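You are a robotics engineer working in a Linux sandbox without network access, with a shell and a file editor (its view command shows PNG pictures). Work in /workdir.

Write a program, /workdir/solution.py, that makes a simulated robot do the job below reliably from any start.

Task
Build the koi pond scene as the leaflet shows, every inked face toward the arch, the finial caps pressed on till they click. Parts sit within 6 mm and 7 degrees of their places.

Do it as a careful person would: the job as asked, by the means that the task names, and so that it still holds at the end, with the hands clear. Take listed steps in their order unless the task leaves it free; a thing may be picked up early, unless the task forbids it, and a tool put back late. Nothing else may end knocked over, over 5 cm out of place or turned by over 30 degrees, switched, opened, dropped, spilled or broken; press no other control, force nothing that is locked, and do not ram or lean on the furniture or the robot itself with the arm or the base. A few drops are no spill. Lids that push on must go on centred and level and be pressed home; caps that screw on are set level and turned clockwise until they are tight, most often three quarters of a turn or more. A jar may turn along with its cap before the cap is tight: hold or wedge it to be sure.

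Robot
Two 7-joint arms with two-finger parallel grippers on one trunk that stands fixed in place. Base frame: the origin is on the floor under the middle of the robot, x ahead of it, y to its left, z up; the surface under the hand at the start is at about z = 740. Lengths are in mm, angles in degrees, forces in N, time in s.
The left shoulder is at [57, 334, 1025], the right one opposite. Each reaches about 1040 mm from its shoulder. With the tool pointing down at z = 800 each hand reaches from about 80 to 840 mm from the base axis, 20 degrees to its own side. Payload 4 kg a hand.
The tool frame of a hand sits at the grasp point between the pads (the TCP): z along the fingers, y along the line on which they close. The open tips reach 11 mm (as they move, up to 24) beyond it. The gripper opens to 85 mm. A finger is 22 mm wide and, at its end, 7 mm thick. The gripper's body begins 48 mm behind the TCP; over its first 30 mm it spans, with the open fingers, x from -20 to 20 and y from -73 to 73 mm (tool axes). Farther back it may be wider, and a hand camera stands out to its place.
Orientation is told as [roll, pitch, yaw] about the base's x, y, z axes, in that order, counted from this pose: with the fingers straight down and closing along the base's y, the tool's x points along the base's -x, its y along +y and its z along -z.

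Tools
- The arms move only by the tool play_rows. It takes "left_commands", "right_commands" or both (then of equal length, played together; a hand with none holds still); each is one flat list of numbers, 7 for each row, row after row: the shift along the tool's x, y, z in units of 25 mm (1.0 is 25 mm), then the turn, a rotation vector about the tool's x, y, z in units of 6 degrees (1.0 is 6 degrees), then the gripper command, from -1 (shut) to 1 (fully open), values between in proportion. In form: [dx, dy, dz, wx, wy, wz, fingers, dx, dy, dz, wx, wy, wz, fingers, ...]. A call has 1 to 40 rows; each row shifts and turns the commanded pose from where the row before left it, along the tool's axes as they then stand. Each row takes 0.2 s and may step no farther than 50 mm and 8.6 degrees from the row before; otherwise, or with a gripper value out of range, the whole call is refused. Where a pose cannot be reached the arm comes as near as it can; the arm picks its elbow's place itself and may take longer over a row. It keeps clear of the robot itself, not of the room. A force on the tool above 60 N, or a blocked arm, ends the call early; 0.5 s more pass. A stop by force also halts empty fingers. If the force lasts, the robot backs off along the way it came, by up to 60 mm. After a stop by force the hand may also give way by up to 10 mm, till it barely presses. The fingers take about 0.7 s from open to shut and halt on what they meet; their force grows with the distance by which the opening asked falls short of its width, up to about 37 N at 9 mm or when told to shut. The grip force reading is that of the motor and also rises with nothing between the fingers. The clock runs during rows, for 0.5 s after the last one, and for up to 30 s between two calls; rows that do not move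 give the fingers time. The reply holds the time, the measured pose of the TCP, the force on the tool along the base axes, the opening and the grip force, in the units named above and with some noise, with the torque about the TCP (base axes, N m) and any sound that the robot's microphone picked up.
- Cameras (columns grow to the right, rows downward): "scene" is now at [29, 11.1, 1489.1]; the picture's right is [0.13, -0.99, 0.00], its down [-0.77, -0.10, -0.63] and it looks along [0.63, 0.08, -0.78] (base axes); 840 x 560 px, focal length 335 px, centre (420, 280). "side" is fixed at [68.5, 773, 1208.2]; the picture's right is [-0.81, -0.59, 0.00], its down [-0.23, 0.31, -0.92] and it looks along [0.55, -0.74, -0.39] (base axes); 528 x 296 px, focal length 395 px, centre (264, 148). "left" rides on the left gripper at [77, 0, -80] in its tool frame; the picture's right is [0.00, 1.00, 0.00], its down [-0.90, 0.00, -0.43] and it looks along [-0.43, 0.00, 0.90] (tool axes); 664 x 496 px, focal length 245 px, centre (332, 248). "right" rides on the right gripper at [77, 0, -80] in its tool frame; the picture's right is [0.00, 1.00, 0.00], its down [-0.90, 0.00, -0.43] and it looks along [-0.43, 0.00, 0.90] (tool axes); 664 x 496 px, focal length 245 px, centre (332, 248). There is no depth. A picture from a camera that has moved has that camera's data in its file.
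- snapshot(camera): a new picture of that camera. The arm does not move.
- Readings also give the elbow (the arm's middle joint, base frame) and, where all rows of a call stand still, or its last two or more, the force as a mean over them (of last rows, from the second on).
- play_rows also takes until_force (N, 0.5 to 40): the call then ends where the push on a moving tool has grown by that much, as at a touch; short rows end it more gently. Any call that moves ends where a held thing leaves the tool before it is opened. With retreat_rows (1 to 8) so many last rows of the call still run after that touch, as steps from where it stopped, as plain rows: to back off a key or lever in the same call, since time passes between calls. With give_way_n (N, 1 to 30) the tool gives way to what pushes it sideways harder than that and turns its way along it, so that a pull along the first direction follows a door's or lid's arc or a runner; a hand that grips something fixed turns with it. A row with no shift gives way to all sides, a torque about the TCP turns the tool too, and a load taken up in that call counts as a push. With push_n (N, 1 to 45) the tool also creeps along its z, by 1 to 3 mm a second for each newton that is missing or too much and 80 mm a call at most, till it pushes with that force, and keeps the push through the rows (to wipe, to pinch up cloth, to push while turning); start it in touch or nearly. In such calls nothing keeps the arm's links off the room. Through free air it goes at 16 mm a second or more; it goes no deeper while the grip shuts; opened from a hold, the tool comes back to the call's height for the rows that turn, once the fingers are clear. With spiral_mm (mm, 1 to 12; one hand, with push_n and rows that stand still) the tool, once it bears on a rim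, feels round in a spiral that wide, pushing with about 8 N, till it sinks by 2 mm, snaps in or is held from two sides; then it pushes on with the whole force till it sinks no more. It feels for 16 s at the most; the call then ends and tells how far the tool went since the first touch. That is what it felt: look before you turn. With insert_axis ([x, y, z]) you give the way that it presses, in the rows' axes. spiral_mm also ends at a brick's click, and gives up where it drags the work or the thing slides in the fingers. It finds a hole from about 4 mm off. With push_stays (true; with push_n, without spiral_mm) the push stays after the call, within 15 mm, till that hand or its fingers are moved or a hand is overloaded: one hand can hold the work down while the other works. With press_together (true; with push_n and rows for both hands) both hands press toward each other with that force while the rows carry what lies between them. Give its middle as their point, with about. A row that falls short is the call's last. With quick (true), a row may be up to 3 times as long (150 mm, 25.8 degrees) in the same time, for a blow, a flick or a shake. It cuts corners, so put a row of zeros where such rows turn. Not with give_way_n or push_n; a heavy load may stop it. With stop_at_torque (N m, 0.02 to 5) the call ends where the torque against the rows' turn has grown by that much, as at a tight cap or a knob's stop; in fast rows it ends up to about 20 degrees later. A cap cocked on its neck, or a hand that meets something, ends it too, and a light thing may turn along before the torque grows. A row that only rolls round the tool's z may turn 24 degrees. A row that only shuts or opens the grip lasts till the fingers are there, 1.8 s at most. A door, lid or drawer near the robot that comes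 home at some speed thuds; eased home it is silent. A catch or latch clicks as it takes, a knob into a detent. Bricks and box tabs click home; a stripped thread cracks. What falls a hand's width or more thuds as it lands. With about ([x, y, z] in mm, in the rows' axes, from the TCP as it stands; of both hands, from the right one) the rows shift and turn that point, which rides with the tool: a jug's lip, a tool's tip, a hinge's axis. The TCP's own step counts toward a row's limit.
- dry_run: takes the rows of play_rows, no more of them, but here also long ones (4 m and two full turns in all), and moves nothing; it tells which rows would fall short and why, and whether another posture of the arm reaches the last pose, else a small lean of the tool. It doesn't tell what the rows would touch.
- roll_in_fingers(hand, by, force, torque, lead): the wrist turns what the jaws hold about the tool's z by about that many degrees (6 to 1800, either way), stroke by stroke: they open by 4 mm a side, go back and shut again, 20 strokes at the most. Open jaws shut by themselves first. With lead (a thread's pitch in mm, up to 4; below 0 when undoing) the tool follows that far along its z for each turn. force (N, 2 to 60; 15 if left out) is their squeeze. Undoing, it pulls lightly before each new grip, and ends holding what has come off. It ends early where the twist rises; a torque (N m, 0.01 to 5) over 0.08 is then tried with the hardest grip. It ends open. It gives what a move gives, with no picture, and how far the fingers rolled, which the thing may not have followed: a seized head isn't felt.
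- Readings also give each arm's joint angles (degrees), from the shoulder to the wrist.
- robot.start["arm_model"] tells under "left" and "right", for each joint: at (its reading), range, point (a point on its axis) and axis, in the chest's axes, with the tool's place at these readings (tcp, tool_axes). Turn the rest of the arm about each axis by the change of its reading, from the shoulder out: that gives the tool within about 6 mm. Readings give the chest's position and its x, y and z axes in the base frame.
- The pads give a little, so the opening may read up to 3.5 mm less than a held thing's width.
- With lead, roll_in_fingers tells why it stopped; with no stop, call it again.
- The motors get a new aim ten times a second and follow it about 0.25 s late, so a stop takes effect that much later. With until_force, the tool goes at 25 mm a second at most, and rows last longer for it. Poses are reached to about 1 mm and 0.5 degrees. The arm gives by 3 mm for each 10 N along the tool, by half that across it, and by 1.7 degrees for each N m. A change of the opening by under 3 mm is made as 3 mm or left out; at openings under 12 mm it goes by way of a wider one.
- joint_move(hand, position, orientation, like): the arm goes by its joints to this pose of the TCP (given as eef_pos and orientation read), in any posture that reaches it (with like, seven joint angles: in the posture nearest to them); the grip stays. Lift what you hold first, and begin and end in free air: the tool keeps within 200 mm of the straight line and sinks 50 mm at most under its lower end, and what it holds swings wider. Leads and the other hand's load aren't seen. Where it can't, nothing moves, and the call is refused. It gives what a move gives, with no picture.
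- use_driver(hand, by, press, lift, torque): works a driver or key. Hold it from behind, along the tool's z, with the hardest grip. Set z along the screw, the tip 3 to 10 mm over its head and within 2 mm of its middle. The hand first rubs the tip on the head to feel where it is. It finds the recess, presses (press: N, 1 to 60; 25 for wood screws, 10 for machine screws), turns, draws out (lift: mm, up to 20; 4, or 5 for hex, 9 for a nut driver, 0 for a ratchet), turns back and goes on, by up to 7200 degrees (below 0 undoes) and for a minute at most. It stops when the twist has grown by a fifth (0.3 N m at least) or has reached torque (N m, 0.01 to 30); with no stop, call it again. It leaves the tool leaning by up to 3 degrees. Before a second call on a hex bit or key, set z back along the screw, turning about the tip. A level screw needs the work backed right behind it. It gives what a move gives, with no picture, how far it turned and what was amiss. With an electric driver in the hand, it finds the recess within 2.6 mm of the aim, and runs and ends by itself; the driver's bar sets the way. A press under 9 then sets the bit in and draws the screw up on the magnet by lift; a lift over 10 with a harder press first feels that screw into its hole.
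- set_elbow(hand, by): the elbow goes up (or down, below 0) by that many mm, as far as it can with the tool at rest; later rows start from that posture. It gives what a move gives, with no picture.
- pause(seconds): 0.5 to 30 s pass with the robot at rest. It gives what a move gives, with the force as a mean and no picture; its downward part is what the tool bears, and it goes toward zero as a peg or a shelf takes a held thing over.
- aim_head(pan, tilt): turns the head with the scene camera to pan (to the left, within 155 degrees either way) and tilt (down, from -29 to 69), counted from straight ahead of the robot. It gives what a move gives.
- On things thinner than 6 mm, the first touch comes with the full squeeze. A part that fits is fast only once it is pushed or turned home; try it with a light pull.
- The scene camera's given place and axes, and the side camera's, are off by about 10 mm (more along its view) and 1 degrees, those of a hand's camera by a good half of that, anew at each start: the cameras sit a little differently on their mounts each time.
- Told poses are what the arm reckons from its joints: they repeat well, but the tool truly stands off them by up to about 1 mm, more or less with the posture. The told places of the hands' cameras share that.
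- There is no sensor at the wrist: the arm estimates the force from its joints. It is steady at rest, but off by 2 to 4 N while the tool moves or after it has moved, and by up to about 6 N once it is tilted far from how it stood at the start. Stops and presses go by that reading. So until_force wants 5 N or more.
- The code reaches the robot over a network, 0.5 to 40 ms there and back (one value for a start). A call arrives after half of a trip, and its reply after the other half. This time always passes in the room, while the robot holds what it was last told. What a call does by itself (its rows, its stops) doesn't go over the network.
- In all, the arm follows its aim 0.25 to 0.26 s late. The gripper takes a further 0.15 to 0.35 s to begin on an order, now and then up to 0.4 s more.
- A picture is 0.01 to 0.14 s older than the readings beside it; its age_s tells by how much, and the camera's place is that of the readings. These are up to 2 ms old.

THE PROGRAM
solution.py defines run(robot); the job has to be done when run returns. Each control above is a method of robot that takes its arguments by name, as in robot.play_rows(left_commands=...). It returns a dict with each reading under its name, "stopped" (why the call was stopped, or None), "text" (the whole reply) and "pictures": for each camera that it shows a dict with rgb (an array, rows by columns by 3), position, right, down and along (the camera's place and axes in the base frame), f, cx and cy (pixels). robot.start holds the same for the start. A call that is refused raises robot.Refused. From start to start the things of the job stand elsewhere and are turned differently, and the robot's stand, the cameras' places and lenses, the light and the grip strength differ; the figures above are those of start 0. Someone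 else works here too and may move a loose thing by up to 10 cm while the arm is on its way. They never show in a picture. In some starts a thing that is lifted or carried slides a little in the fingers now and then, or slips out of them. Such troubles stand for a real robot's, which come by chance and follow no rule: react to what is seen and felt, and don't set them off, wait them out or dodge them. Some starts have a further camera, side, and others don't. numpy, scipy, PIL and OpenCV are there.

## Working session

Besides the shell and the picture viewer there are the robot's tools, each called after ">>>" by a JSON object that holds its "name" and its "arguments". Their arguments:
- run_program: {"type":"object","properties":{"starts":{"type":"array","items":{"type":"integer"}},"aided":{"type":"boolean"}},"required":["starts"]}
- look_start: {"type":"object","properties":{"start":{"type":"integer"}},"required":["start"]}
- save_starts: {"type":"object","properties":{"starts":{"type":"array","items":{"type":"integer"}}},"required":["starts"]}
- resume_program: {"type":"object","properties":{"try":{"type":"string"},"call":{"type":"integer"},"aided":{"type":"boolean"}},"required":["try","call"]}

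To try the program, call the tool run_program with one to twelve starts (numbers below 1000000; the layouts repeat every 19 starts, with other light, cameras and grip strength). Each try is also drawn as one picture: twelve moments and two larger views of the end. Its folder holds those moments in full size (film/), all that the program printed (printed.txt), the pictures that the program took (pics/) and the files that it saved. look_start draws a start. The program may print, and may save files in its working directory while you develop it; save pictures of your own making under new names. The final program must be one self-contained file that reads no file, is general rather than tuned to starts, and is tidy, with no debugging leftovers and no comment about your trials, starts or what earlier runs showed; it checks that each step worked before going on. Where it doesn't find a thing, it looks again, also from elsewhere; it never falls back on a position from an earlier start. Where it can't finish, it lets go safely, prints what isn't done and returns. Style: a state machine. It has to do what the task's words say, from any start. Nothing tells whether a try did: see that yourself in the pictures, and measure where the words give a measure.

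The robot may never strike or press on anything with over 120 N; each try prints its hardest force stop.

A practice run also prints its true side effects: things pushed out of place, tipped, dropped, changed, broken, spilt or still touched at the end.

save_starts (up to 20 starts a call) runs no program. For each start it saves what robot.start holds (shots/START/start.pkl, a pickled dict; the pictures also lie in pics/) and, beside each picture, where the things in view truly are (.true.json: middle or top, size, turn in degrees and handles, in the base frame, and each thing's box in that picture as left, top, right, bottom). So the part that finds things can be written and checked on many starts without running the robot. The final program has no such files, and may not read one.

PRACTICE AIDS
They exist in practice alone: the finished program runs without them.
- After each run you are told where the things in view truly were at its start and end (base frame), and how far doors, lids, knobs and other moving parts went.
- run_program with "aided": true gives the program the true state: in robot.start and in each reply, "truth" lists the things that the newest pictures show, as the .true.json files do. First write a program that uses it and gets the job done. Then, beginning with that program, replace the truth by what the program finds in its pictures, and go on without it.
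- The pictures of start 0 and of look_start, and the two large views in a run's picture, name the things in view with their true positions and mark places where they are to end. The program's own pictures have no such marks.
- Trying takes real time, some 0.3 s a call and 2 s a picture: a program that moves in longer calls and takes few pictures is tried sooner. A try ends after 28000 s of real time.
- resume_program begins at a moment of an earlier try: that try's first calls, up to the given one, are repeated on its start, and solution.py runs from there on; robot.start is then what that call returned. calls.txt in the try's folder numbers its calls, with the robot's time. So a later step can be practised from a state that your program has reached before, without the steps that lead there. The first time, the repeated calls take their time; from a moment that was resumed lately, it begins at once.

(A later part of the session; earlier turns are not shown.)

```bash
cd /workdir; cat src/e_scene.py
```

```text
# ---------------------------------------------------------------- the scene

class Scene:
    """What is known of the things on the table."""

    def __init__(self, rig):
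        self.rig, self.parts = rig, kit()
        self.racks = []                       # each one's frame and its box there
        self.held = self.holder = None
        self.grasp = self.width = None        # the tool's pose in the held part's frame, and the opening
        rig.tracker.hidden = self.sight()

    @property
    def base(self):
        return self.rig.tracker.base

    @property
    def top(self):
        return self.base[2, 3]

    @property
    def ground(self):
        return self.top - BASE_SIZE[2]

    @property
    def boards(self):
        return [(self.base, np.array([(-0.5, -0.5, -1), (0.5, 0.5, 0)]) * BASE_SIZE), *self.racks]

    def pose(self, part):
        if part is self.held:
            return self.holder.pose @ inv(self.grasp)
        return self.base @ part.seat if part.seated else part.seen

    def take(self, part, arm, grasp):
        self.held, self.holder, self.grasp, self.width = part, arm, grasp, arm.opening

    def check_hold(self):
        if self.held is not None and self.holder.opening < max(0.4 * self.width, 1):
            part = self.held
            part.lose(put(self.pose(part), part.model.middle))
            self.held = self.holder = None
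            raise Trouble(f'the {part.name} slipped out')

    def known(self, but=None):
        return [(part, self.pose(part)) for part in self.parts if part is not but and self.pose(part) is not None]

    def sight(self, of=None, floor=-np.inf):
        """A test for the points that lie below a floor or are hidden in a picture by anything but one part."""
        def hidden(view, X):
            result = X[:, 2] < floor - 0.5
            for undo, boxes in view.hands + [(inv(T), box[None] + [[1.5], [-1.5]]) for T, box in self.boards if of]:
                result |= boxes_hide(boxes, put(undo, view.eye), put(undo, X))
            for part, pose in self.known(but=of):
                result |= part.model.hides(put(inv(pose), view.eye), put(inv(pose), X))
            return result
        return hidden

    def taken(self, view, part):
        """The pixels of the other known parts that are coloured like this one."""
        mask = np.zeros(view.rgb.shape[:2], np.uint8)
        for other, pose in self.known(but=part):
            if likeness(np.array(other.model.ink), part.model.ink) > 0.2:
                for pixel in view.project(put(pose, other.shown.cloud)):
                    cv2.circle(mask, np.int32(pixel.clip(-99, 9999)), 4, 1, -1)
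        return mask > 0

    def outline_rack(self, parts):
        """Takes a rack to reach a little beyond the tabs of the parts in it."""
        feet = np.vstack([put(inv(self.base) @ part.seen, part.model.cloud[part.model.cloud[:, 2] < -1]) for part in parts])[:, :2]
        rim = (18.5, 20 if parts[0].side > 0 else 13)
        self.racks.append((self.base, np.array([[*feet.min(0) - rim, -BASE_SIZE[2]], [*feet.max(0) + rim, -RACK]])))

    def obstacles(self, but=None):
        """Points on everything but the ground, the hands and the held part."""
        if not self.rig.tracker.placed:
            return np.zeros((1, 3))
        leaflet = put(self.base @ shift(130, 0, -BASE_SIZE[2]) @ spin(y=29), mesh(0, span(-240, 230, 12), span(0, 330, 12)))
        parts = [put(pose, part.model.cloud) for part, pose in self.known(but) if part is not self.held]
        return np.vstack([leaflet, *(put(T, box_cloud(box, 6.0)) for T, box in self.boards), *parts])


class Clearance:
    """Tells how far a hand stays from the things about it; if its arm is named, its load and the other hand count too."""
    AMPLE = 30.0

    def __init__(self, scene, opening, arm=None, but=None):
        self.points, self.load = scene.obstacles(but), None
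        self.ground = scene.ground if scene.rig.tracker.placed else -np.inf
        for part, pose in scene.known():
            if part is but and len(part.rests):   # it may lie on the table beside the mat
                self.ground = np.clip(put(pose, part.model.cloud)[:, 2].min(), self.ground - MAT, self.ground)
        self.boxes = hand_boxes(opening)
        self.corners = np.vstack([mesh(*box.T) for box in self.boxes])
        if arm:
            other = scene.rig.other(arm)
            theirs = [put(other.pose, hand_cloud(other.opening, 15.0, 8))]
            if scene.holder is other:
                theirs += [theirs[0] - (0, 0, 30), put(scene.pose(scene.held), scene.held.model.cloud)]
            self.points = np.vstack([self.points, *theirs])
        if arm and scene.holder is arm:
            cloud = scene.held.model.cloud
            self.load, self.tree = put(inv(scene.grasp), cloud[::len(cloud) // 400 + 1]), cKDTree(self.points)

    def __call__(self, T):
        gap = min(box_gap(self.boxes, put(inv(T), self.points), self.AMPLE), put(T, self.corners)[:, 2].min() - self.ground + 2.5)
        if self.load is not None:
            load = put(T, self.load)
            gap = min(gap, load[:, 2].min() - self.ground, self.tree.query(load, distance_upper_bound=self.AMPLE)[0].min())
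        return gap


def along(path):
    """Closely spaced poses on straight lines through a path's poses."""
    for A, B in zip(path, path[1:]):
        distance, angle = apart(A, B)
        for t in np.linspace(0, 1, int(distance / 9 + angle / 4) + 2):
            yield between(A, B, t)


class Pilot:
    """Leads the hands round the things of the scene."""
    MARGIN = 14.0
    VARIANTS = sorted(((norm(v / (45, 10, 17)), v) for v in mesh((-30, 0, 30, 60, 100), (-16, -8, 0, 8, 16, 25, 35), span(-60, 60, 15))),
                      key=lambda variant: variant[0])     # of a camera's distance, elevation and azimuth, with their costs

    def __init__(self, scene):
        self.scene = scene

    def routes(self, arm, goal, opening):
        """Ways that go up, across and down again, the best first."""
        start, gap = arm.pose, Clearance(self.scene, opening, arm)
        tight = [max(0, self.MARGIN - gap(T)) for T in (start, goal)]
        found, best = [], -np.inf
        for rise, corner in itertools.product((0, 15, 30, 50, 75, 105, 140, 180, 230), (None, 0, 1)):
            cost = 0.05 * rise + (corner is not None)
            if self.MARGIN - cost < best - 1.5:
                continue
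            level = min(start[2, 3], goal[2, 3]) + rise
            across = [shift(z=max(0, level - T[2, 3])) @ T for T in (start, goal)]
            if corner is not None:
                legs = np.abs(goal[:2, 3] - start[:2, 3])
                if legs.min() < 10:
                    continue
                across.insert(1, between(*across, legs[corner] / legs.sum()))
                across[1][corner, 3], across[1][1 - corner, 3] = goal[corner, 3], start[1 - corner, 3]
            checks = itertools.chain(((T, 0, 10) for T in along(across)), ((T, tight[0], 0) for T in along([start, across[0]])),
                                     ((T, tight[1], 0) for T in along([goal, across[-1]])))
            least = self.MARGIN
            for T, excuse, sag in checks:
                least = min(least, gap(T) + excuse, gap(shift(z=-sag) @ T) + 3 if sag else least)
                if least < 2.5 or least - cost < best - 1.5 or arm.slack(T) < min(0, arm.slack(start)) - 2:
                    break
            else:
                best = max(best, least - cost)
                path = [start, *across, goal]
                found.append((least - cost, [B for A, B in zip(path, path[1:]) if max(apart(A, B)) > 0.5]))
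        return [path for _, path in sorted(found, key=lambda route: -route[0])]

    def route(self, arm, goal, opening, then=()):
        """The best way to a pose that the arm can follow from its present posture, with some further poses; or None."""
        return next((path for path in self.routes(arm, goal, opening)[:2] if arm.can_go([*path, goal, *then])), None)

    def reach(self, arm, goals, opening, then=()):
        """Goes to the first of some poses to which there is a way; False if there is none."""
        for _ in range(3):
            path = next((path for path in (self.route(arm, T, opening, then) for T in goals) if path is not None), None)
            if path is None:
                break
            if self.scene.holder is not arm and opening < arm.width:
                arm.width = opening
            for T in path:
                step = np.clip(apart(arm.pose, T)[0] / 4, 8, 30 if self.scene.holder is arm else 45)
                arrived = arm.go(T, step=step)
                self.scene.check_hold()
                if not arrived:
                    break
            else:
                return True
        return False

    def lay_by(self, arm, orientation=spin(y=-10) @ DOWN):
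        """A pose high on the arm's own side, with the tool turned as given."""
        x, y, z = self.scene.base[:3, 3] if self.scene.rig.tracker.placed else (600, 0, 770)
        T = frame((0, 0, z + 320), orientation[:3, :3])
        T[:2, 3] = (np.clip(x - 200, 330, 420), arm.side * max(380, arm.side * y + 300)) - put(T, (0, 0, -WRIST / 3))[:2]
        return T

    def unwind(self, arm, goal):
        """Rises into free air and takes up a posture from which a pose is easy to reach."""
        like, ease = arm.best_posture(goal)
        home, now = self.lay_by(arm), arm.pose
        if now[2, 3] < home[2, 3] - 70:
            turns = [between(now, home, t) for t in (0, 0.3, 0.6, 1)]
            above = [frame((*now[:2, 3], home[2, 3] - 60), T[:3, :3]) for T in turns]
            if not self.reach(arm, [self.lay_by(arm, T) for T in turns] + above, arm.opening):
                return False
        done = ease > 2 and arm.swing(self.lay_by(arm, goal), arm.posture(self.lay_by(arm, goal), like)[0])
        self.scene.check_hold()
        return done

    def park(self, arm):
        """Takes a free hand out of the way; False if it is there already or cannot go."""
        home = self.lay_by(arm)
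        if self.scene.holder is arm or apart(arm.pose, home)[0] < 40:
            return False
        return self.reach(arm, [home], arm.opening) or self.unwind(arm, home)

    def make_room(self, arm, *poses):
        """Parks the other hand if it is in the way of a hand at these poses."""
        other = self.scene.rig.other(arm)
        theirs, mine = cKDTree(put(other.pose, hand_cloud(other.opening, 20.0))), hand_cloud(30, 20.0)
        if min(theirs.query(put(T, mine))[0].min() for T in poses) < 35:
            self.park(other)

    def travel(self, arm, goals, opening=None, then=()):
        """Like reach, but if need be the other hand makes way and the arm changes its posture."""
        opening = arm.opening if opening is None else opening
        steps = (lambda: True, lambda: self.park(self.scene.rig.other(arm)), lambda: self.unwind(arm, goals[0]))
        return bool(goals) and any(step() and self.reach(arm, goals, opening, then) for step in steps)

    def viewpoints(self, arm, point, spot, subject):
        """Free tool poses from which the camera faces a point and little of the subject is hidden, the best first."""
        gap, yaw = Clearance(self.scene, OPEN, arm), turn_of(self.scene.base)[2]
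        other, hidden, found = self.scene.rig.other(arm), self.scene.sight(subject), []
        X = np.array([point]) if subject is None else put(self.scene.pose(subject), subject.shown.cloud[::7])
        for cost, variant in self.VARIANTS:
            T = looking(point, *(spot + variant + (0, 0, yaw)))
            if arm.slack(T) > 8 and gap(T) > 12:
                eye = SimpleNamespace(eye=put(T, CAMERA[:3, 3]), hands=[(inv(other.pose), hand_boxes(other.opening))])
                found.append((cost + 5 * hidden(eye, X).mean() * (subject is not None) - min(arm.slack(T), 40) / 60, T))
            if len(found) > 11:
                break
        return [T for _, T in sorted(found, key=lambda option: option[0])]

    def watch(self, arm, point, spot, subject=None):
        """A picture of a point from about the given distance, elevation and azimuth; or None."""
        poses = self.viewpoints(arm, point, spot, subject)
        if not any(max(apart(arm.pose, T)) < 6 for T in poses[:2]) and not self.travel(arm, poses[:5]):
            return None
        if arm.width < OPEN - 3:
            arm.grip(OPEN)
        return arm.look()


def backed(T, hold, distance):
    """The tool's pose that far before it gets to a hold: from above for the usual holds, else along the fingers."""
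    way = unit((0, 0, 1) - T[2, 1] * T[:3, 1]) if hold.kind == 'usual' else -T[:3, 2]
    return frame(distance * way) @ T


class Planner:
    """Chooses the hands and the holds for one part.

    An option is its worth, what is to be done, and the arms with the poses that they would have to take.
    """

    def __init__(self, scene, part):
        self.scene, self.part = scene, part
        self.room = functools.cache(lambda opening: Clearance(scene, opening, but=part))
        self.chance = np.random.default_rng(part.failures)
        self.eases = {}

    def ease(self, arm, T):
        """From 0 downward, how well an arm can take a pose."""
        key = arm.name, T.tobytes()
        if key not in self.eases:
            q, margin = arm.best_posture(T)
            self.eases[key] = min(margin, 30) / 10 - 3 - 0.02 * norm((q - EASY)[4:6]) if margin > 2 else -np.inf
        return self.eases[key]

    def best(self, options):
        """What the best option says to do, or None; after failures, others get their turn."""
        doubt, ranked = 0.4 * self.part.failures, []
        for worth, choice, stands in sorted(((worth + self.chance.normal(0, doubt), *rest) for worth, *rest in options), key=lambda option: -option[0]):
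            if all(self.ease(arm, T) > -np.inf for arm, T in stands):
                ranked.append((worth + sum(self.ease(arm, T) for arm, T in stands), choice))
            if len(ranked) == 30 or len(self.eases) > 400:
                break
        return max(ranked, key=lambda option: option[0])[1] if ranked else None

    def seatings(self, arm, hold):
        """The options for the turn at the seat with a hold."""
        part, options = self.part, []
        for about in part.turns if hold.kind in ('usual', 'faces') else ():
            place = self.scene.base @ part.seat @ spin(z=about) @ shift(z=5) @ hold.pose
            slack = min(arm.slack(place), arm.slack(shift(z=part.depth + 15) @ place))
            if slack > 0 and place[2, 2] < 0.05 and place[1, 2] * arm.side < 0.2:
                room = self.room(part.width + 9)(place)
                if room > (-2 if hold.kind == 'usual' else 2):
                    options.append((min(room, 7) + min(slack, 30) / 6 - abs(about + 75 * arm.side) / 50, about, [(arm, place)]))
        return options

    def pickings(self, pose, arm, hold):
        """The options for taking the part with a hold: its pose, and how far off centre the fingers come."""
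        part, options = self.part, []
        room = self.room(min(round(hold.width + part.spare), OPEN))
        aside = min(part.spare, OPEN - hold.width) / 2 - 2
        for twin, offset in itertools.product(part.twins(pose), (0, aside, -aside) if part.strayed or len(part.rests) else (0,)):
            T = twin @ hold.pose @ shift(y=offset)
            slack = min(arm.slack(T), arm.slack(backed(T, hold, 35))) if T[2, 2] < -0.3 else -1
            gap = room(T) if slack > 0 else -1
            if gap > 0.5 and (hold.kind == 'usual' or room(backed(T, hold, 20)) > 0.5):
                worth = min(gap, 6) + min(slack, 30) / 6 - hold.cost - 1.5 * (offset != 0) - 3 * (1 + T[2, 2]) * (hold.kind != 'usual')
                options.append((worth, (twin, offset), [(arm, T)]))
        return options

    def takings(self, pose, usual):
        """The options for taking the part; unless only the usual ones are asked for, it may need another grip later."""
        options = []
        for arm in self.scene.rig.arms:
            for hold in self.part.usual_holds(arm) + ([] if usual else self.part.other_holds):
                pickings = self.pickings(pose, arm, hold)
                seatings = self.seatings(arm, hold) + [(0, None, [])] * (not usual) if pickings else []
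                options += [(first + second, (arm, hold, *how), there + here) for first, how, here in pickings for second, _, there in seatings]
        return options

    def taking(self, pose):
        """The arm, the hold, the part's pose and the fingers' offset with which to take the part; or None."""
        return not self.part.strayed and self.best(self.takings(pose, True)) or self.best(self.takings(pose, False))

    def passings(self):
        """The options for the free hand's hold on the part in the other; each with its pose in the part's frame."""
        scene, part, options = self.scene, self.part, []
        taker, theirs = scene.rig.other(scene.holder), put(scene.grasp, hand_cloud(min(scene.width + 12, OPEN), 9.0))
        for twin, hold in itertools.product(part.twins(np.eye(4)), part.usual_holds(taker) + part.other_holds):
            T = twin @ hold.pose
            if hold.kind in ('usual', 'faces') and -0.87 < T[:3, 2] @ scene.grasp[:3, 2] < 0.6:
                gap = box_gap(hand_boxes(hold.width + 22), put(inv(T), theirs), 22)
                if gap > 6:
                    options += [(gap / 3 - hold.cost + worth, (hold, T), stands) for worth, _, stands in self.seatings(taker, hold) + [(0, None, [])]]
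        return sorted(options, key=lambda option: -option[0])

    def meetings(self, poses):
        """The options for handing the part over; `poses(T)` tells where it may be for the free hand's pose T in its frame."""
        scene, giver, options = self.scene, self.scene.holder, []
        taker, free = scene.rig.other(giver), self.room(self.part.width + 22)
        for worth, (hold, T), stands in self.passings():
            for cost, pose in poses(T):
                mine, theirs = pose @ scene.grasp, pose @ T
                if min(giver.slack(mine), taker.slack(theirs), taker.slack(theirs @ shift(z=-60))) > 10 and min(free(mine), free(theirs)) > 15:
                    options.append((worth - cost, (hold, T, pose), stands + [(giver, mine), (taker, theirs)]))
            if len(options) > 150:
                break
        return options

    def meeting(self):
        """The free hand's hold, its pose in the part's frame, and a pose for the part in the air between the arms."""
        scene, side = self.scene, self.scene.holder.side

        def poses(T):
            given = [scene.grasp[:3, 2], T[:3, 2]]
            angle = np.degrees(np.arccos(given[0] @ given[1]))
            lean = np.clip(angle - 10, 45, 90)
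            R = Rotation.align_vectors([turn((-side * a, 0, 0))[:, 2] * -1 for a in (lean, lean - angle)], given)[0].as_matrix()
            for height, yaw in mesh((150, 210, 270), (0, 30)):
                spot = (np.clip(scene.base[0, 3] - 60, 450, 560), scene.base[1, 3] / 2, scene.top + height)
                yield height / 100, frame(spot, turn((0, 0, side * yaw)) @ R) @ frame(-self.part.model.middle)
        return self.best(self.meetings(poses))

    def resting(self):
        """A free place on the mat for the held part, if possible one from which it can be taken in the usual way."""
        scene, part, arm, options = self.scene, self.part, self.scene.holder, []
        rests = [*part.rests[:1], np.eye(3)] if len(part.rests) else [scene.pose(part)[:3, :3]]
        R = min(rests, key=lambda R: (R @ scene.grasp[:3, 2])[2])
        others = cKDTree(scene.obstacles(part))
        usual = [(taker, hold, self.seatings(taker, hold)) for taker in scene.rig.arms for hold in part.usual_holds(taker)]
        for x, y, yaw in mesh(-140, span(-240, 160, 80), span(0, 330, 30)):
            pose = frame(put(scene.base, (x, y, 0)), turn((0, 0, yaw)) @ R) @ frame(-part.model.middle)
            pose[2, 3] += scene.ground - put(pose, part.model.cloud)[:, 2].min()
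            T, free = pose @ scene.grasp, others.query(put(pose, part.model.cloud))[0].min()
            if arm.slack(T) > 10 and free > 5 and self.room(min(round(scene.width + part.spare), OPEN))(T) > -1:
                options.append((min(free, 30) / 3, pose, [(arm, T)]))
                options += [(min(free, 30) / 3 + 10 + first + second, pose, there + here + [(arm, T)]) for taker, hold, seatings in usual if seatings
                            for first, _, here in self.pickings(pose, taker, hold)[:1] for second, _, there in seatings]
        return self.best(options)
```

```bash
cd /workdir; cat src/f_eyes.py
```

```text
# ---------------------------------------------------------------- looking for things

FOUND = 0.42                                  # the score from which a match counts
ANY_WAY = np.full(6, 4.0)                     # how a loose thing may be moved for a closer fit
ON_GROUND = np.array([3, 3, 0, 0, 0, 3.0])    # the same if it lies at a known height


class Scout:
    """Finds the base and the parts with the hands' cameras."""
    RACK_VIEWS = [(-10, 250, (330, 45, 0)), (60, 280, (230, 50, -10)), (20, 250, (300, 35, 20)), (-50, 250, (300, 55, -20)), (0, 300, (420, 50, 0))]
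    GROUND_VIEWS = [(-150, -120, (330, 65, 0)), (130, -250, (300, 75, 0)), (-150, 150, (330, 65, 0)), (-120, -380, (330, 70, 0)),
                    (0, -130, (280, 80, 0)), (0, 140, (280, 80, 0)), (50, -420, (330, 70, 0)), (0, 400, (330, 70, 0))]

    def __init__(self, scene, pilot):
        self.scene, self.pilot, self.rig = scene, pilot, scene.rig

    def look_at(self, point, spots, subject=None):
        """Pictures of a point from the free hand on its side."""
        arm = self.rig.left if put(inv(self.scene.base), point)[1] > 60 else self.rig.right
        poses = [looking(point, *spot) for spot in spots]
        if self.scene.holder is arm or min(arm.slack(T) for T in poses) < min(self.rig.other(arm).slack(T) for T in poses) - 150:
            arm = self.rig.other(arm)
        self.pilot.make_room(arm, *poses)
        return [view for view in (self.pilot.watch(arm, point, spot, subject) for spot in spots) if view]

    def seek(self, views, part, turns, low, high, free=ANY_WAY):
        """The part's pose within a region, as Model.sweep takes it, or None."""
        hidden = self.scene.sight(part)
        pose, score = part.model.seek(views, turns, low, high, free, hidden, [self.scene.taken(view, part) for view in views])
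        return part.model.faced(views, pose, hidden) if score > part.sure else None

    def scan_rack(self, side):
        """Finds the parts that stand in the rack on one side of the base; gives those that it found."""
        parts = [part for part in self.scene.parts if isinstance(part, Cutout) and part.side == side and self.scene.pose(part) is None]
        for x, y, spot in self.RACK_VIEWS:
            if all(part.seen is not None for part in parts):
                break
            for view, part in itertools.product(self.look_at(put(self.scene.base, (x, y * side, 35)), [spot]), parts[::-1]):
                if part.seen is None:
                    part.seen = self.find_standing(view, part)
        found = [part for part in parts if part.seen is not None]
        for first, second in itertools.combinations(found, 2):
            if first.model is second.model and first.seen[1, 3] > second.seen[1, 3]:
                first.seen, second.seen = second.seen, first.seen     # the outer twin goes to the far seat
        return found

    def find_standing(self, view, part):
        """Where a part stands in its rack, or None."""
        taken = cKDTree([pose[:3, 3] for _, pose in self.scene.known()] or [(0, 0, 0)])
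        batches = [self.scene.base @ twist(mesh(x + span(-45, 45, 2.5), part.side * (y + span(-45, 45, 2.5)), -RACK, 0, 0, 0))
                   for x in (-160, -70, 20, 110) for y in (175, 265, 355)]
        batches = [poses[taken.query(poses[:, :3, 3])[0] > 35] for poses in batches]
        pose, score = part.shown.match([view], batches, np.array([3, 3, 0, 0, 0, 0]), self.scene.sight(part, self.scene.top - RACK))
        return pose if score > FOUND else None

    def scan_ground(self, views):
        """Looks for the beam and the caps from one place after the other, till all are known."""
        for x, y, spot in views:
            parts = [part for part in self.scene.parts if len(part.rests) and self.scene.pose(part) is None]
            point = put(self.scene.base, (x, y, -BASE_SIZE[2]))
            for view, part in itertools.product(self.look_at(point, [spot]) if parts else (), parts):
                reach = np.array([150, 230, 0]) + part.model.size / 2 * np.array([1, 1, 0])
                part.seen = self.seek([view], part, part.rests, point - reach, point + reach, ON_GROUND)

    def find_again(self, view, part, reach):
        """Looks for a part within some mm of where it was last seen, at the same height; True if it is there."""
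        loose, R, steps = part.strayed or len(part.rests), part.seen[:3, :3], span(-reach, reach, 1.5)
        free = ON_GROUND * (1, 1, 1, 1, 1, 1 if loose else 0.1)
        rise = 0 if loose else self.scene.top - RACK - part.seen[2, 3]
        pose, score = part.shown.match([view], [twist(mesh(steps, steps, rise, 0, 0, 0)) @ part.seen], np.r_[free[:3] @ R ** 2, free[3:] @ R ** 2],
                                       self.scene.sight(part, -np.inf if loose else self.scene.top - RACK))
        if score > FOUND:
            part.seen = pose
        return score > FOUND

    def find_in_rack(self, part):
        """Takes a close look at a part in its rack; True if it is there."""
        spots = (220, 45, 0), (250, 55, -25 * part.side)
        return any(self.find_again(view, part, 12) for spot in spots for view in self.look_at(put(part.seen, part.model.middle), [spot], part))

    def find_loose(self, part, point):
        """The pose of a part that lies, leans or stands about a point, or None."""
        distance, ground = np.clip(part.model.size + 170, 200, 280), self.scene.ground
        spots = [(distance, 82, 0), (distance, 52, 55), (distance, 35, 0), (distance, 52, -55)][:4 if part.strayed else 2]
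        views = self.look_at(np.r_[point[:2], ground + (30 if part.strayed else 10)], spots)
        reach = 100 + part.model.size / 2
        if len(views) < 2:
            return None
        for low, high in ((-6, 50), (50, 160)) if part.strayed else ((-MAT - 1, 1),):
            pose = self.seek(views, part, part.attitudes() if part.strayed else part.rests, np.r_[point[:2] - reach, ground + low],
                             np.r_[point[:2] + reach, ground + high], ANY_WAY if part.strayed else ON_GROUND + (0, 0, 3, 0, 0, 0))
            if pose is not None:
                return pose
        return None

    def find_seated(self, view, part):
        """Where a picture shows the part at its seat, or None."""
        seat, hidden = self.scene.base @ part.seat, self.scene.sight(part, self.scene.top)
        low, high = (part.model.match([view], [seat @ twist(mesh(0, span(-3, 3, 1.5), heights, 0, 0, 0))], part.play, hidden)
                     for heights in (0, span(4, 14, 2)))
        pose, score = high if high[1] > low[1] + 0.15 else low
        return pose if score > FOUND else None

    def gauge(self, views):
        """Measures how far the held part has slid between the fingers."""
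        part, tool, hidden = self.scene.held, self.scene.holder.pose, self.scene.sight(self.scene.held, self.scene.top)
        pad = shift(z=TIP - 8)
        step = np.clip(200 / part.model.size, 1, 5)
        for far, wide in (4.5, 3 * step), (18, 24):
            slides = span(-far, far, 1.5 if far < 5 else 2)
            batches = [tool @ pad @ twist(mesh(slides, 0, slides, 0, roll, 0)) @ inv(self.scene.grasp @ pad) for roll in span(-wide, wide, step)]
            pose, score = part.model.match(views, batches, part.play, hidden)
            if score > FOUND + (0.1 if far < 5 else 0):
                self.scene.grasp = inv(part.model.faced(views, pose, hidden) if part.strayed else pose) @ tool
                return
        raise Trouble(f'the {part.name} is not seen in the fingers')

    def gauge_afresh(self, views):
        """Measures how the held part sits in the fingers, however it may have tipped."""
        part, tool = self.scene.held, self.scene.holder.pose
        pose = self.scene.pose(part)
        X = put(pose, part.model.cloud)
        turns = turn(mesh(*[(-10, 0, 10)] * 3))[:, None] @ turn(np.outer(span(-75, 75, 15), tool[:3, 1])) @ pose[:3, :3]
        margin = part.model.size / 2
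        pose = self.seek(views, part, turns.reshape(-1, 3, 3), X.min(0) - margin, np.r_[X.max(0)[:2] + margin, X[:, 2].min() + 40])
        if pose is None:
            raise Trouble(f'the {part.name} is not seen in the fingers')
        self.scene.grasp = inv(pose) @ tool
```

```bash
cd /workdir; cat src/g_job.py
```

```text
# ---------------------------------------------------------------- the job

HOVER = 14.0                                  # how high a part waits over its hole
SLOT_TRIES = [(0, 0), (1.4, 0), (-1.4, 0), (0, 1.4), (0, -1.4), (2.8, 0), (-2.8, 0)]
PEG_TRIES = [(0, 0), (-3, 0), (3, 0), (0, 3), (0, -3), (-6, 0), (-3, 3), (-3, -3), (3, 3), (3, -3), (-9, 0), (6, 0)]
MOST_FAILURES = 8                             # with one part
MOST_STEPS = 50                               # at one go


class Job:
    """The state machine: each state is a method that returns the next state."""

    def __init__(self, robot):
        self.rig = Rig(robot)
        self.scene = Scene(self.rig)
        self.pilot = Pilot(self.scene)
        self.scout = Scout(self.scene, self.pilot)
        self.tracker = self.rig.tracker
        self.part = self.arm = self.hold = self.offset = self.about = None
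        self.steps = self.misses = self.clicks = 0

    def run(self):
        state = self.find_base
        while state:
            try:
                self.steps += 1
                if self.steps > MOST_STEPS:
                    raise Trouble(f'the {self.part.name} takes too many steps')
                state = state()
            except (Trouble, self.rig.robot.Refused) as trouble:
                state = self.recover(trouble)

    @property
    def planner(self):
        return Planner(self.scene, self.part)

    @property
    def seat(self):
        return self.scene.base @ self.part.seat @ spin(z=self.about)

    @property
    def height(self):
        """How far the held part is above its seat."""
        return (inv(self.seat) @ self.scene.pose(self.part))[2, 3]

    def over_seat(self, height, offset=(0, 0)):
        """The tool's pose with the part's lower end that high over its hole."""
        return self.seat @ shift(*offset, self.part.depth + height) @ self.scene.grasp

    # ---- getting to know the table

    def find_base(self):
        for arm in self.rig.arms:
            arm.grip(OPEN)
            home = self.pilot.lay_by(arm)
            arm.swing(home, arm.posture(home, EASY)[0])
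        for arm, x, y in [(self.rig.right, 560, 0), (self.rig.left, 520, 150), (self.rig.right, 450, -200), (self.rig.left, 650, 250)]:
            view = self.pilot.watch(arm, (x, y, 760), (430, 65, 0))
            rough = view and find_base(view, 765)
            if rough is not None:
                self.tracker.place_base(rough)
                self.tracker.update(arm, view)
                if self.tracker.agrees:
                    return self.survey
            self.tracker.placed = False
            self.pilot.park(arm)
        raise Trouble('the base is not to be seen')

    def survey(self):
        """Each hand calibrates itself on the base and finds the parts on its side."""
        for arm in self.rig.right, self.rig.left:
            for spot in (280, 62, 0), (290, 45, -50 * arm.side), (250, 35, 20 * arm.side), (230, 30, -15 * arm.side):
                self.watch_base(arm, spot)
            found = self.scout.scan_rack(arm.side)
            if found:
                self.scene.outline_rack(found)
            if arm is self.rig.right:
                self.scout.scan_ground(Scout.GROUND_VIEWS[:2])
            for y, lean in (40, 50), (0, 15):
                if self.pilot.reach(arm, [self.scene.base @ pinch(y * arm.side, 110, lean, arm.side)], OPEN):
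                    arm.look()
            self.pilot.park(arm)
        return self.choose

    def watch_base(self, arm, spot):
        """Looks at the base, and finds it anew if it has been moved."""
        if self.pilot.watch(arm, self.scene.base[:3, 3], spot) and self.tracker.lost:
            self.tracker.loosen(50, 10)
            self.pilot.watch(arm, self.scene.base[:3, 3], (330, 70, 0))

    # ---- finding and taking a part

    def choose(self):
        """The next part of the leaflet; one that keeps failing waits for the others of its stage."""
        missing = [part for part in self.scene.parts if not part.seated]
        ready = [part for part in missing if part.failures < MOST_FAILURES and all(other.stage in (0, part.stage) for other in missing if other.stage < part.stage)]
        self.part, self.steps, self.misses = min(ready, key=lambda part: (part.stage, part.failures // 4), default=None), 0, 0
        return self.locate if self.part else self.finish

    def locate(self):
        """Takes a close look at where the part should be."""
        part = self.part
        if part.seen is not None:
            part.near = put(part.seen, part.model.middle)
            if not part.strayed and not len(part.rests):
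                if self.scout.find_in_rack(part):
                    return self.plan
                part.lose(part.near)
        part.seen = None if part.near is None else self.scout.find_loose(part, part.near)
        return self.search if part.seen is None else self.plan

    def search(self):
        """Looks for the part from more and more places."""
        part = self.part
        if len(part.rests):
            self.scout.scan_ground(Scout.GROUND_VIEWS)
        elif not part.strayed:
            self.scout.scan_rack(part.side)
        if part.seen is not None and self.steps < 10:
            return self.locate
        part.lose(put(self.scene.base, (0, 250 * getattr(part, 'side', -1), 0)) if part.near is None else part.near)
        for step in [(0, 0, 0), (-140, 0, 0), (0, 140, 0), (0, -140, 0), (120, 0, 0)][part.failures % 2:]:
            part.seen = self.scout.find_loose(part, part.near + step)
            if part.seen is not None:
                return self.plan
        part.failures += 2
        raise Trouble(f'the {part.name} is not to be seen')

    def plan(self):
        """Chooses the hand and the hold that leave the most room."""
        part = self.part
        if not isinstance(part, Cap) and any(max(apart(twin, self.scene.base @ part.seat)) < 3 for twin in part.twins(part.seen)):
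            return self.tick_off
        choice = self.planner.taking(part.seen)
        if choice is None:
            part.failures += 1
            raise Trouble(f'there is no way to hold the {part.name}')
        self.arm, self.hold, part.seen, self.offset = choice
        return self.pick

    def pick(self):
        part, arm, hold = self.part, self.arm, self.hold
        opening = min(hold.width + part.spare, OPEN)
        in_view = hold.width > Cutout.width + 1 and (part.strayed or len(part.rests))

        def before(distance):
            return backed(part.seen @ hold.pose @ shift(y=self.offset), hold, distance)
        self.pilot.make_room(arm, before(0), before(60))
        if not self.pilot.travel(arm, [before(60 if in_view else 22 if hold.kind == 'usual' else 40)], opening, then=[before(0)]):
            raise Trouble(f'the {part.name} is out of reach')
        if abs(arm.opening - opening) > 2:
            arm.grip(opening)
        if in_view:
            if not self.scout.find_again(arm.look(), part, 6) and self.misses < 2:
                self.misses += 1
                return self.locate
            arm.go(before(22), step=12)
        if hold.kind == 'edges':              # down to what it lies on, then up by as much as the tips sink in closing
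            sink = tip_at(hold.width) - tip_at(opening)
            arm.steer(before(-6 - sink), step=3, until_force=6)
            arm.steer(arm.pose @ shift(z=-sink))
        else:
            arm.steer(before(0), step=5, until_force=12)
        depth = (inv(before(0)) @ arm.pose)[2, 3]
        if apart(before(0), arm.pose)[0] > 4 and depth < 0:
            arm.steer(before(30), step=8)
            part.lose(part.near)
            raise Trouble(f'the fingers met something at the {part.name}')
        arm.grip(0)
        leeway = 5 if hold.kind in ('edges', 'aside') else 0
        if not max(hold.width - 4 - leeway, 1) < arm.opening < hold.width + 2.5 + leeway:
            arm.grip(opening)
            arm.steer(before(30), step=8)
            raise Trouble(f'the fingers missed the {part.name}')
        self.scene.take(part, arm, hold.pose @ shift(z=depth * (hold.kind == 'edges')))
        part.shown, self.misses = part.model, 0
        came = arm.go(shift(z=TAB + 8) @ arm.pose, step=4 if part.strayed else 6)
        self.scene.check_hold()
        if not came:
            raise Trouble(f'the {part.name} did not come up')
        return self.consider

    # ---- taking it in another way

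    def consider(self):
        """Goes on to the seat if the part can be set in as it is held."""
        planner = self.planner
        self.about = planner.best(planner.seatings(self.arm, self.hold._replace(pose=self.scene.grasp)))
        return self.regrip if self.about is None else self.carry

    def regrip(self):
        return self.set_down if isinstance(self.part, Cap) else self.present

    def present(self):
        """Holds the part out to the other hand, which measures how it sits."""
        part, taker = self.part, self.rig.other(self.arm)
        self.pilot.park(taker)
        choice = self.planner.meeting()
        if choice is None or not self.pilot.travel(self.arm, [choice[2] @ self.scene.grasp]):
            raise Trouble(f'the hands cannot meet at the {part.name}')
        pose, grasp = self.scene.pose(part), self.scene.grasp
        x, y, _ = (pose @ choice[1])[:3, 1]
        azimuth = np.degrees(np.arctan2(y, x) if x + y * self.arm.side > 0 else np.arctan2(-y, -x))
        spots = (230, 20, azimuth + 25 * self.arm.side), (230, 40, azimuth - 25 * self.arm.side)
        views = [view for view in (self.pilot.watch(taker, put(pose, part.model.middle), spot, part) for spot in spots) if view]
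        if len(views) < 2:
            raise Trouble(f'the free hand cannot see the {part.name}')
        self.scout.gauge_afresh(views)
        return self.present if apart(grasp, self.scene.grasp)[1] > 25 else self.hand_over

    def hand_over(self):
        part, giver, taker, planner = self.part, self.arm, self.rig.other(self.arm), self.planner
        choice = planner.best(planner.meetings(lambda T: [(0, self.scene.pose(part))]))
        if choice is None:
            raise Trouble(f'the free hand cannot take the {part.name}')
        hold, T, pose = choice
        opening = hold.width + 20
        if not self.pilot.travel(taker, [pose @ T @ shift(z=-60)], opening, then=[pose @ T]):
            raise Trouble(f'the free hand cannot get to the {part.name}')
        taker.grip(opening)
        self.scene.check_hold()
        if taker.go(pose @ T, step=5, until_force=8):
            taker.grip(0)
        if not max(hold.width - 4, 1) < taker.opening < hold.width + 2.5:
            taker.grip(opening)
            taker.steer(pose @ T @ shift(z=-60), step=10)
            raise Trouble(f'the free hand missed the {part.name}')
        giver.grip(min(self.scene.width + 12, OPEN))
        self.scene.take(part, taker, hold.pose)
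        self.arm, self.hold = taker, hold
        giver.go(giver.pose @ shift(z=-70), step=10)
        self.pilot.park(giver)
        return self.consider

    def set_down(self):
        """Lays the part on the mat."""
        part, arm, pose = self.part, self.arm, self.planner.resting()
        self.pilot.park(self.rig.other(arm))
        if pose is None or not self.pilot.travel(arm, [shift(z=25) @ pose @ self.scene.grasp], then=[pose @ self.scene.grasp]):
            raise Trouble(f'there is no place for the {part.name}')
        arm.steer(shift(z=-6) @ pose @ self.scene.grasp, step=3, until_force=6)
        self.scene.check_hold()
        self.let_go()
        part.seen, part.strayed = pose, not len(part.rests) or pose[2, 2] > 0.5
        return self.locate if part.failures < MOST_FAILURES else self.choose

    def let_go(self):
        self.arm.grip(min(self.scene.width + 9.5, OPEN))
        self.scene.held = self.scene.holder = None
        self.arm.go(shift(z=25) @ self.arm.pose, step=8)

    # ---- setting it in

    def carry(self):
        if not self.part.spots:
            self.pilot.park(self.rig.other(self.arm))
        self.pilot.make_room(self.arm, self.over_seat(12), self.over_seat(80), between(self.arm.pose, self.over_seat(80), 0.7))
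        if not self.pilot.travel(self.arm, [self.over_seat(HOVER)], then=[self.over_seat(-self.part.depth)]):
            raise Trouble(f'there is no way to the seat of the {self.part.name}')
        return self.feel if isinstance(self.part, Cap) else self.align

    def align(self):
        """The free hand measures how the part hangs over its seat."""
        part, observer, grasp = self.part, self.rig.other(self.arm), self.scene.grasp
        self.tracker.loosen(0.4, 0.15)
        own = self.arm.look()
        point = put(self.seat, (0, 0, np.clip(part.model.high[2] / 3, 10, 25)))
        views = [view for view in (self.pilot.watch(observer, point, spot, part) for spot in part.spots) if view]
        self.scene.check_hold()
        if not views:
            raise Trouble('the free hand cannot see the seat')
        if self.tracker.lost:
            self.pilot.travel(self.arm, [self.pilot.lay_by(self.arm, self.arm.pose)])
            self.watch_base(observer, (280, 62, 0))
            self.pilot.park(observer)
            return self.consider
        self.scout.gauge(views + [own] * isinstance(part, Beam))
        return self.consider if max(apart(grasp, self.scene.grasp)) > 7 else self.insert

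    def lower(self, offset, start, end):
        """Comes down over the seat till the part touches something or is at the end height; gives its height."""
        arm, depth = self.arm, self.part.depth
        arm.steer(self.over_seat(start + 2, offset), step=4, angle=2)
        for _ in range(4):
            miss = put(self.seat, (*offset, 0)) - put(self.scene.pose(self.part), (0, 0, min(self.part.model.low[2], 0)))
            if norm(miss[:2]) < 0.55:
                break
            arm.steer(shift(*0.75 * miss[:2], (depth + start - self.height) / 2) @ arm.pose)
        arm.steer(shift(z=end - self.height) @ arm.pose, step=2, until_force=6)
        self.scene.check_hold()
        return self.height

    def lift(self):
        self.arm.steer(shift(z=self.part.depth + HOVER - self.height) @ self.arm.pose, step=4)
        self.scene.check_hold()

    def insert(self):
        part = self.part
        if self.lower(SLOT_TRIES[self.misses % len(SLOT_TRIES)], 3, 0.8) < part.depth - 5:
            if not isinstance(part, Post):
                self.scout.gauge([self.rig.other(self.arm).look()])
            ends = put(inv(self.seat) @ self.scene.pose(part), mesh(0, (part.model.low[1], part.model.high[1]), 0))
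            if ends[:, 2].max() < part.depth - 5:
                return self.release
        self.misses += 1
        self.lift()
        if self.misses % 9 == 0:
            raise Trouble(f'the {part.name} does not go in')
        return self.align

    def feel(self):
        """Finds the peg by touch: a cap sinks much deeper where it slips over it."""
        self.arm.look()
        self.clicks, heights = self.rig.clicks, []
        for offset in PEG_TRIES:
            heights.append(self.lower(offset, 10, -1))
            best = int(np.argmin(heights))
            if heights[best] < max(*heights, self.part.depth + 1.5) - 3.5:
                if best < len(heights) - 1:
                    self.lift()
                    self.lower(PEG_TRIES[best], 10, -1)
                return self.press
            self.lift()
        raise Trouble(f'the {self.part.name} does not find its peg')

    def press(self):
        """Presses a cap on till it clicks."""
        if self.rig.clicks == self.clicks:
            self.arm.steer(shift(z=-25) @ self.arm.pose, step=1.5, until_force=25)
            self.arm.steer(self.arm.pose)
        self.scene.check_hold()
        return self.release

    def release(self):
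        self.let_go()
        self.part.seated = True
        return self.press_home if isinstance(self.part, Cap) and self.rig.clicks == self.clicks else self.check

    def press_home(self):
        """Presses from above, with the fingertips on the shoulder of a cap that has not clicked."""
        part, arm = self.part, self.arm
        poses = [self.scene.base @ part.seat @ shift(z=40) @ spin(z=yaw) @ DOWN @ shift(z=-TIP) for yaw in (0, 90 * arm.side)]
        if self.pilot.travel(arm, poses, 10):
            arm.grip(10)
            for force in 25, 38:
                if self.rig.clicks == self.clicks:
                    arm.steer(self.scene.base @ part.seat @ shift(z=5) @ frame(R=arm.pose[:3, :3]) @ shift(z=-TIP), step=1.5, until_force=force)
                    arm.steer(shift(z=15) @ arm.pose, step=5)
        if self.rig.clicks == self.clicks:
            part.lose(put(self.seat, part.model.middle))
            raise Trouble(f'the {part.name} does not click')
        return self.check

    def check(self):
        """Makes sure that the part stands in its seat."""
        part, observer = self.part, self.rig.other(self.arm) if self.part.spots else self.arm
        self.tracker.filled.add(part.hole)
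        point = put(self.seat, part.model.middle)
        pose = self.scout.find_seated(observer.look(), part)
        for spot in (240, 40, 25 * observer.side), (240, 25, -20 * observer.side):
            if pose is None:
                view = self.pilot.watch(observer, point, spot, part)
                pose = view and self.scout.find_seated(view, part)
        if pose is None:
            part.strayed = True
            pose = self.scout.find_loose(part, point)
        if pose is None:
            print(f'The {part.name} went in by the feel of it, but is not to be seen.')
        elif not isinstance(part, Cap) and apart(pose, self.seat)[0] > 4.5 or apart(pose, self.seat)[0] > 15:
            self.tracker.filled.discard(part.hole)
            part.lose(put(pose, part.model.middle))
            raise Trouble(f'the {part.name} is not in its seat')
        return self.tick_off

    def tick_off(self):
        self.part.seated = True
        self.tracker.filled.add(self.part.hole)
        return self.choose

    # ---- trouble and the end

    def recover(self, trouble):
        """Tries again, with another grip if need be; in the end the part is laid aside."""
        print(f'Trouble: {trouble}.')
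        part, self.steps = self.part, 0
        if part is None:
            print('The scene is not built.')
            return None
        part.failures += 1
        if self.scene.held is None:
            return self.choose
        if part.failures > MOST_FAILURES + 2:
            return self.give_up
        if part.failures >= MOST_FAILURES:
            return self.set_down
        return self.consider if part.failures % 2 and not isinstance(part, Cap) else self.regrip

    def give_up(self):
        """Lowers the part onto whatever lies below it."""
        self.arm.steer(shift(z=-300) @ self.arm.pose, step=5, until_force=6)
        self.part.seen = self.scene.pose(self.part)
        self.let_go()
        return self.choose

    def finish(self):
        self.part = None
        for arm in self.rig.arms:
            self.pilot.park(arm)
        missing = [part.name for part in self.scene.parts if not part.seated]
        print('Not done: ' + ', '.join(missing) if missing else 'The scene is built.')


def run(robot):
    Job(robot).run()
```

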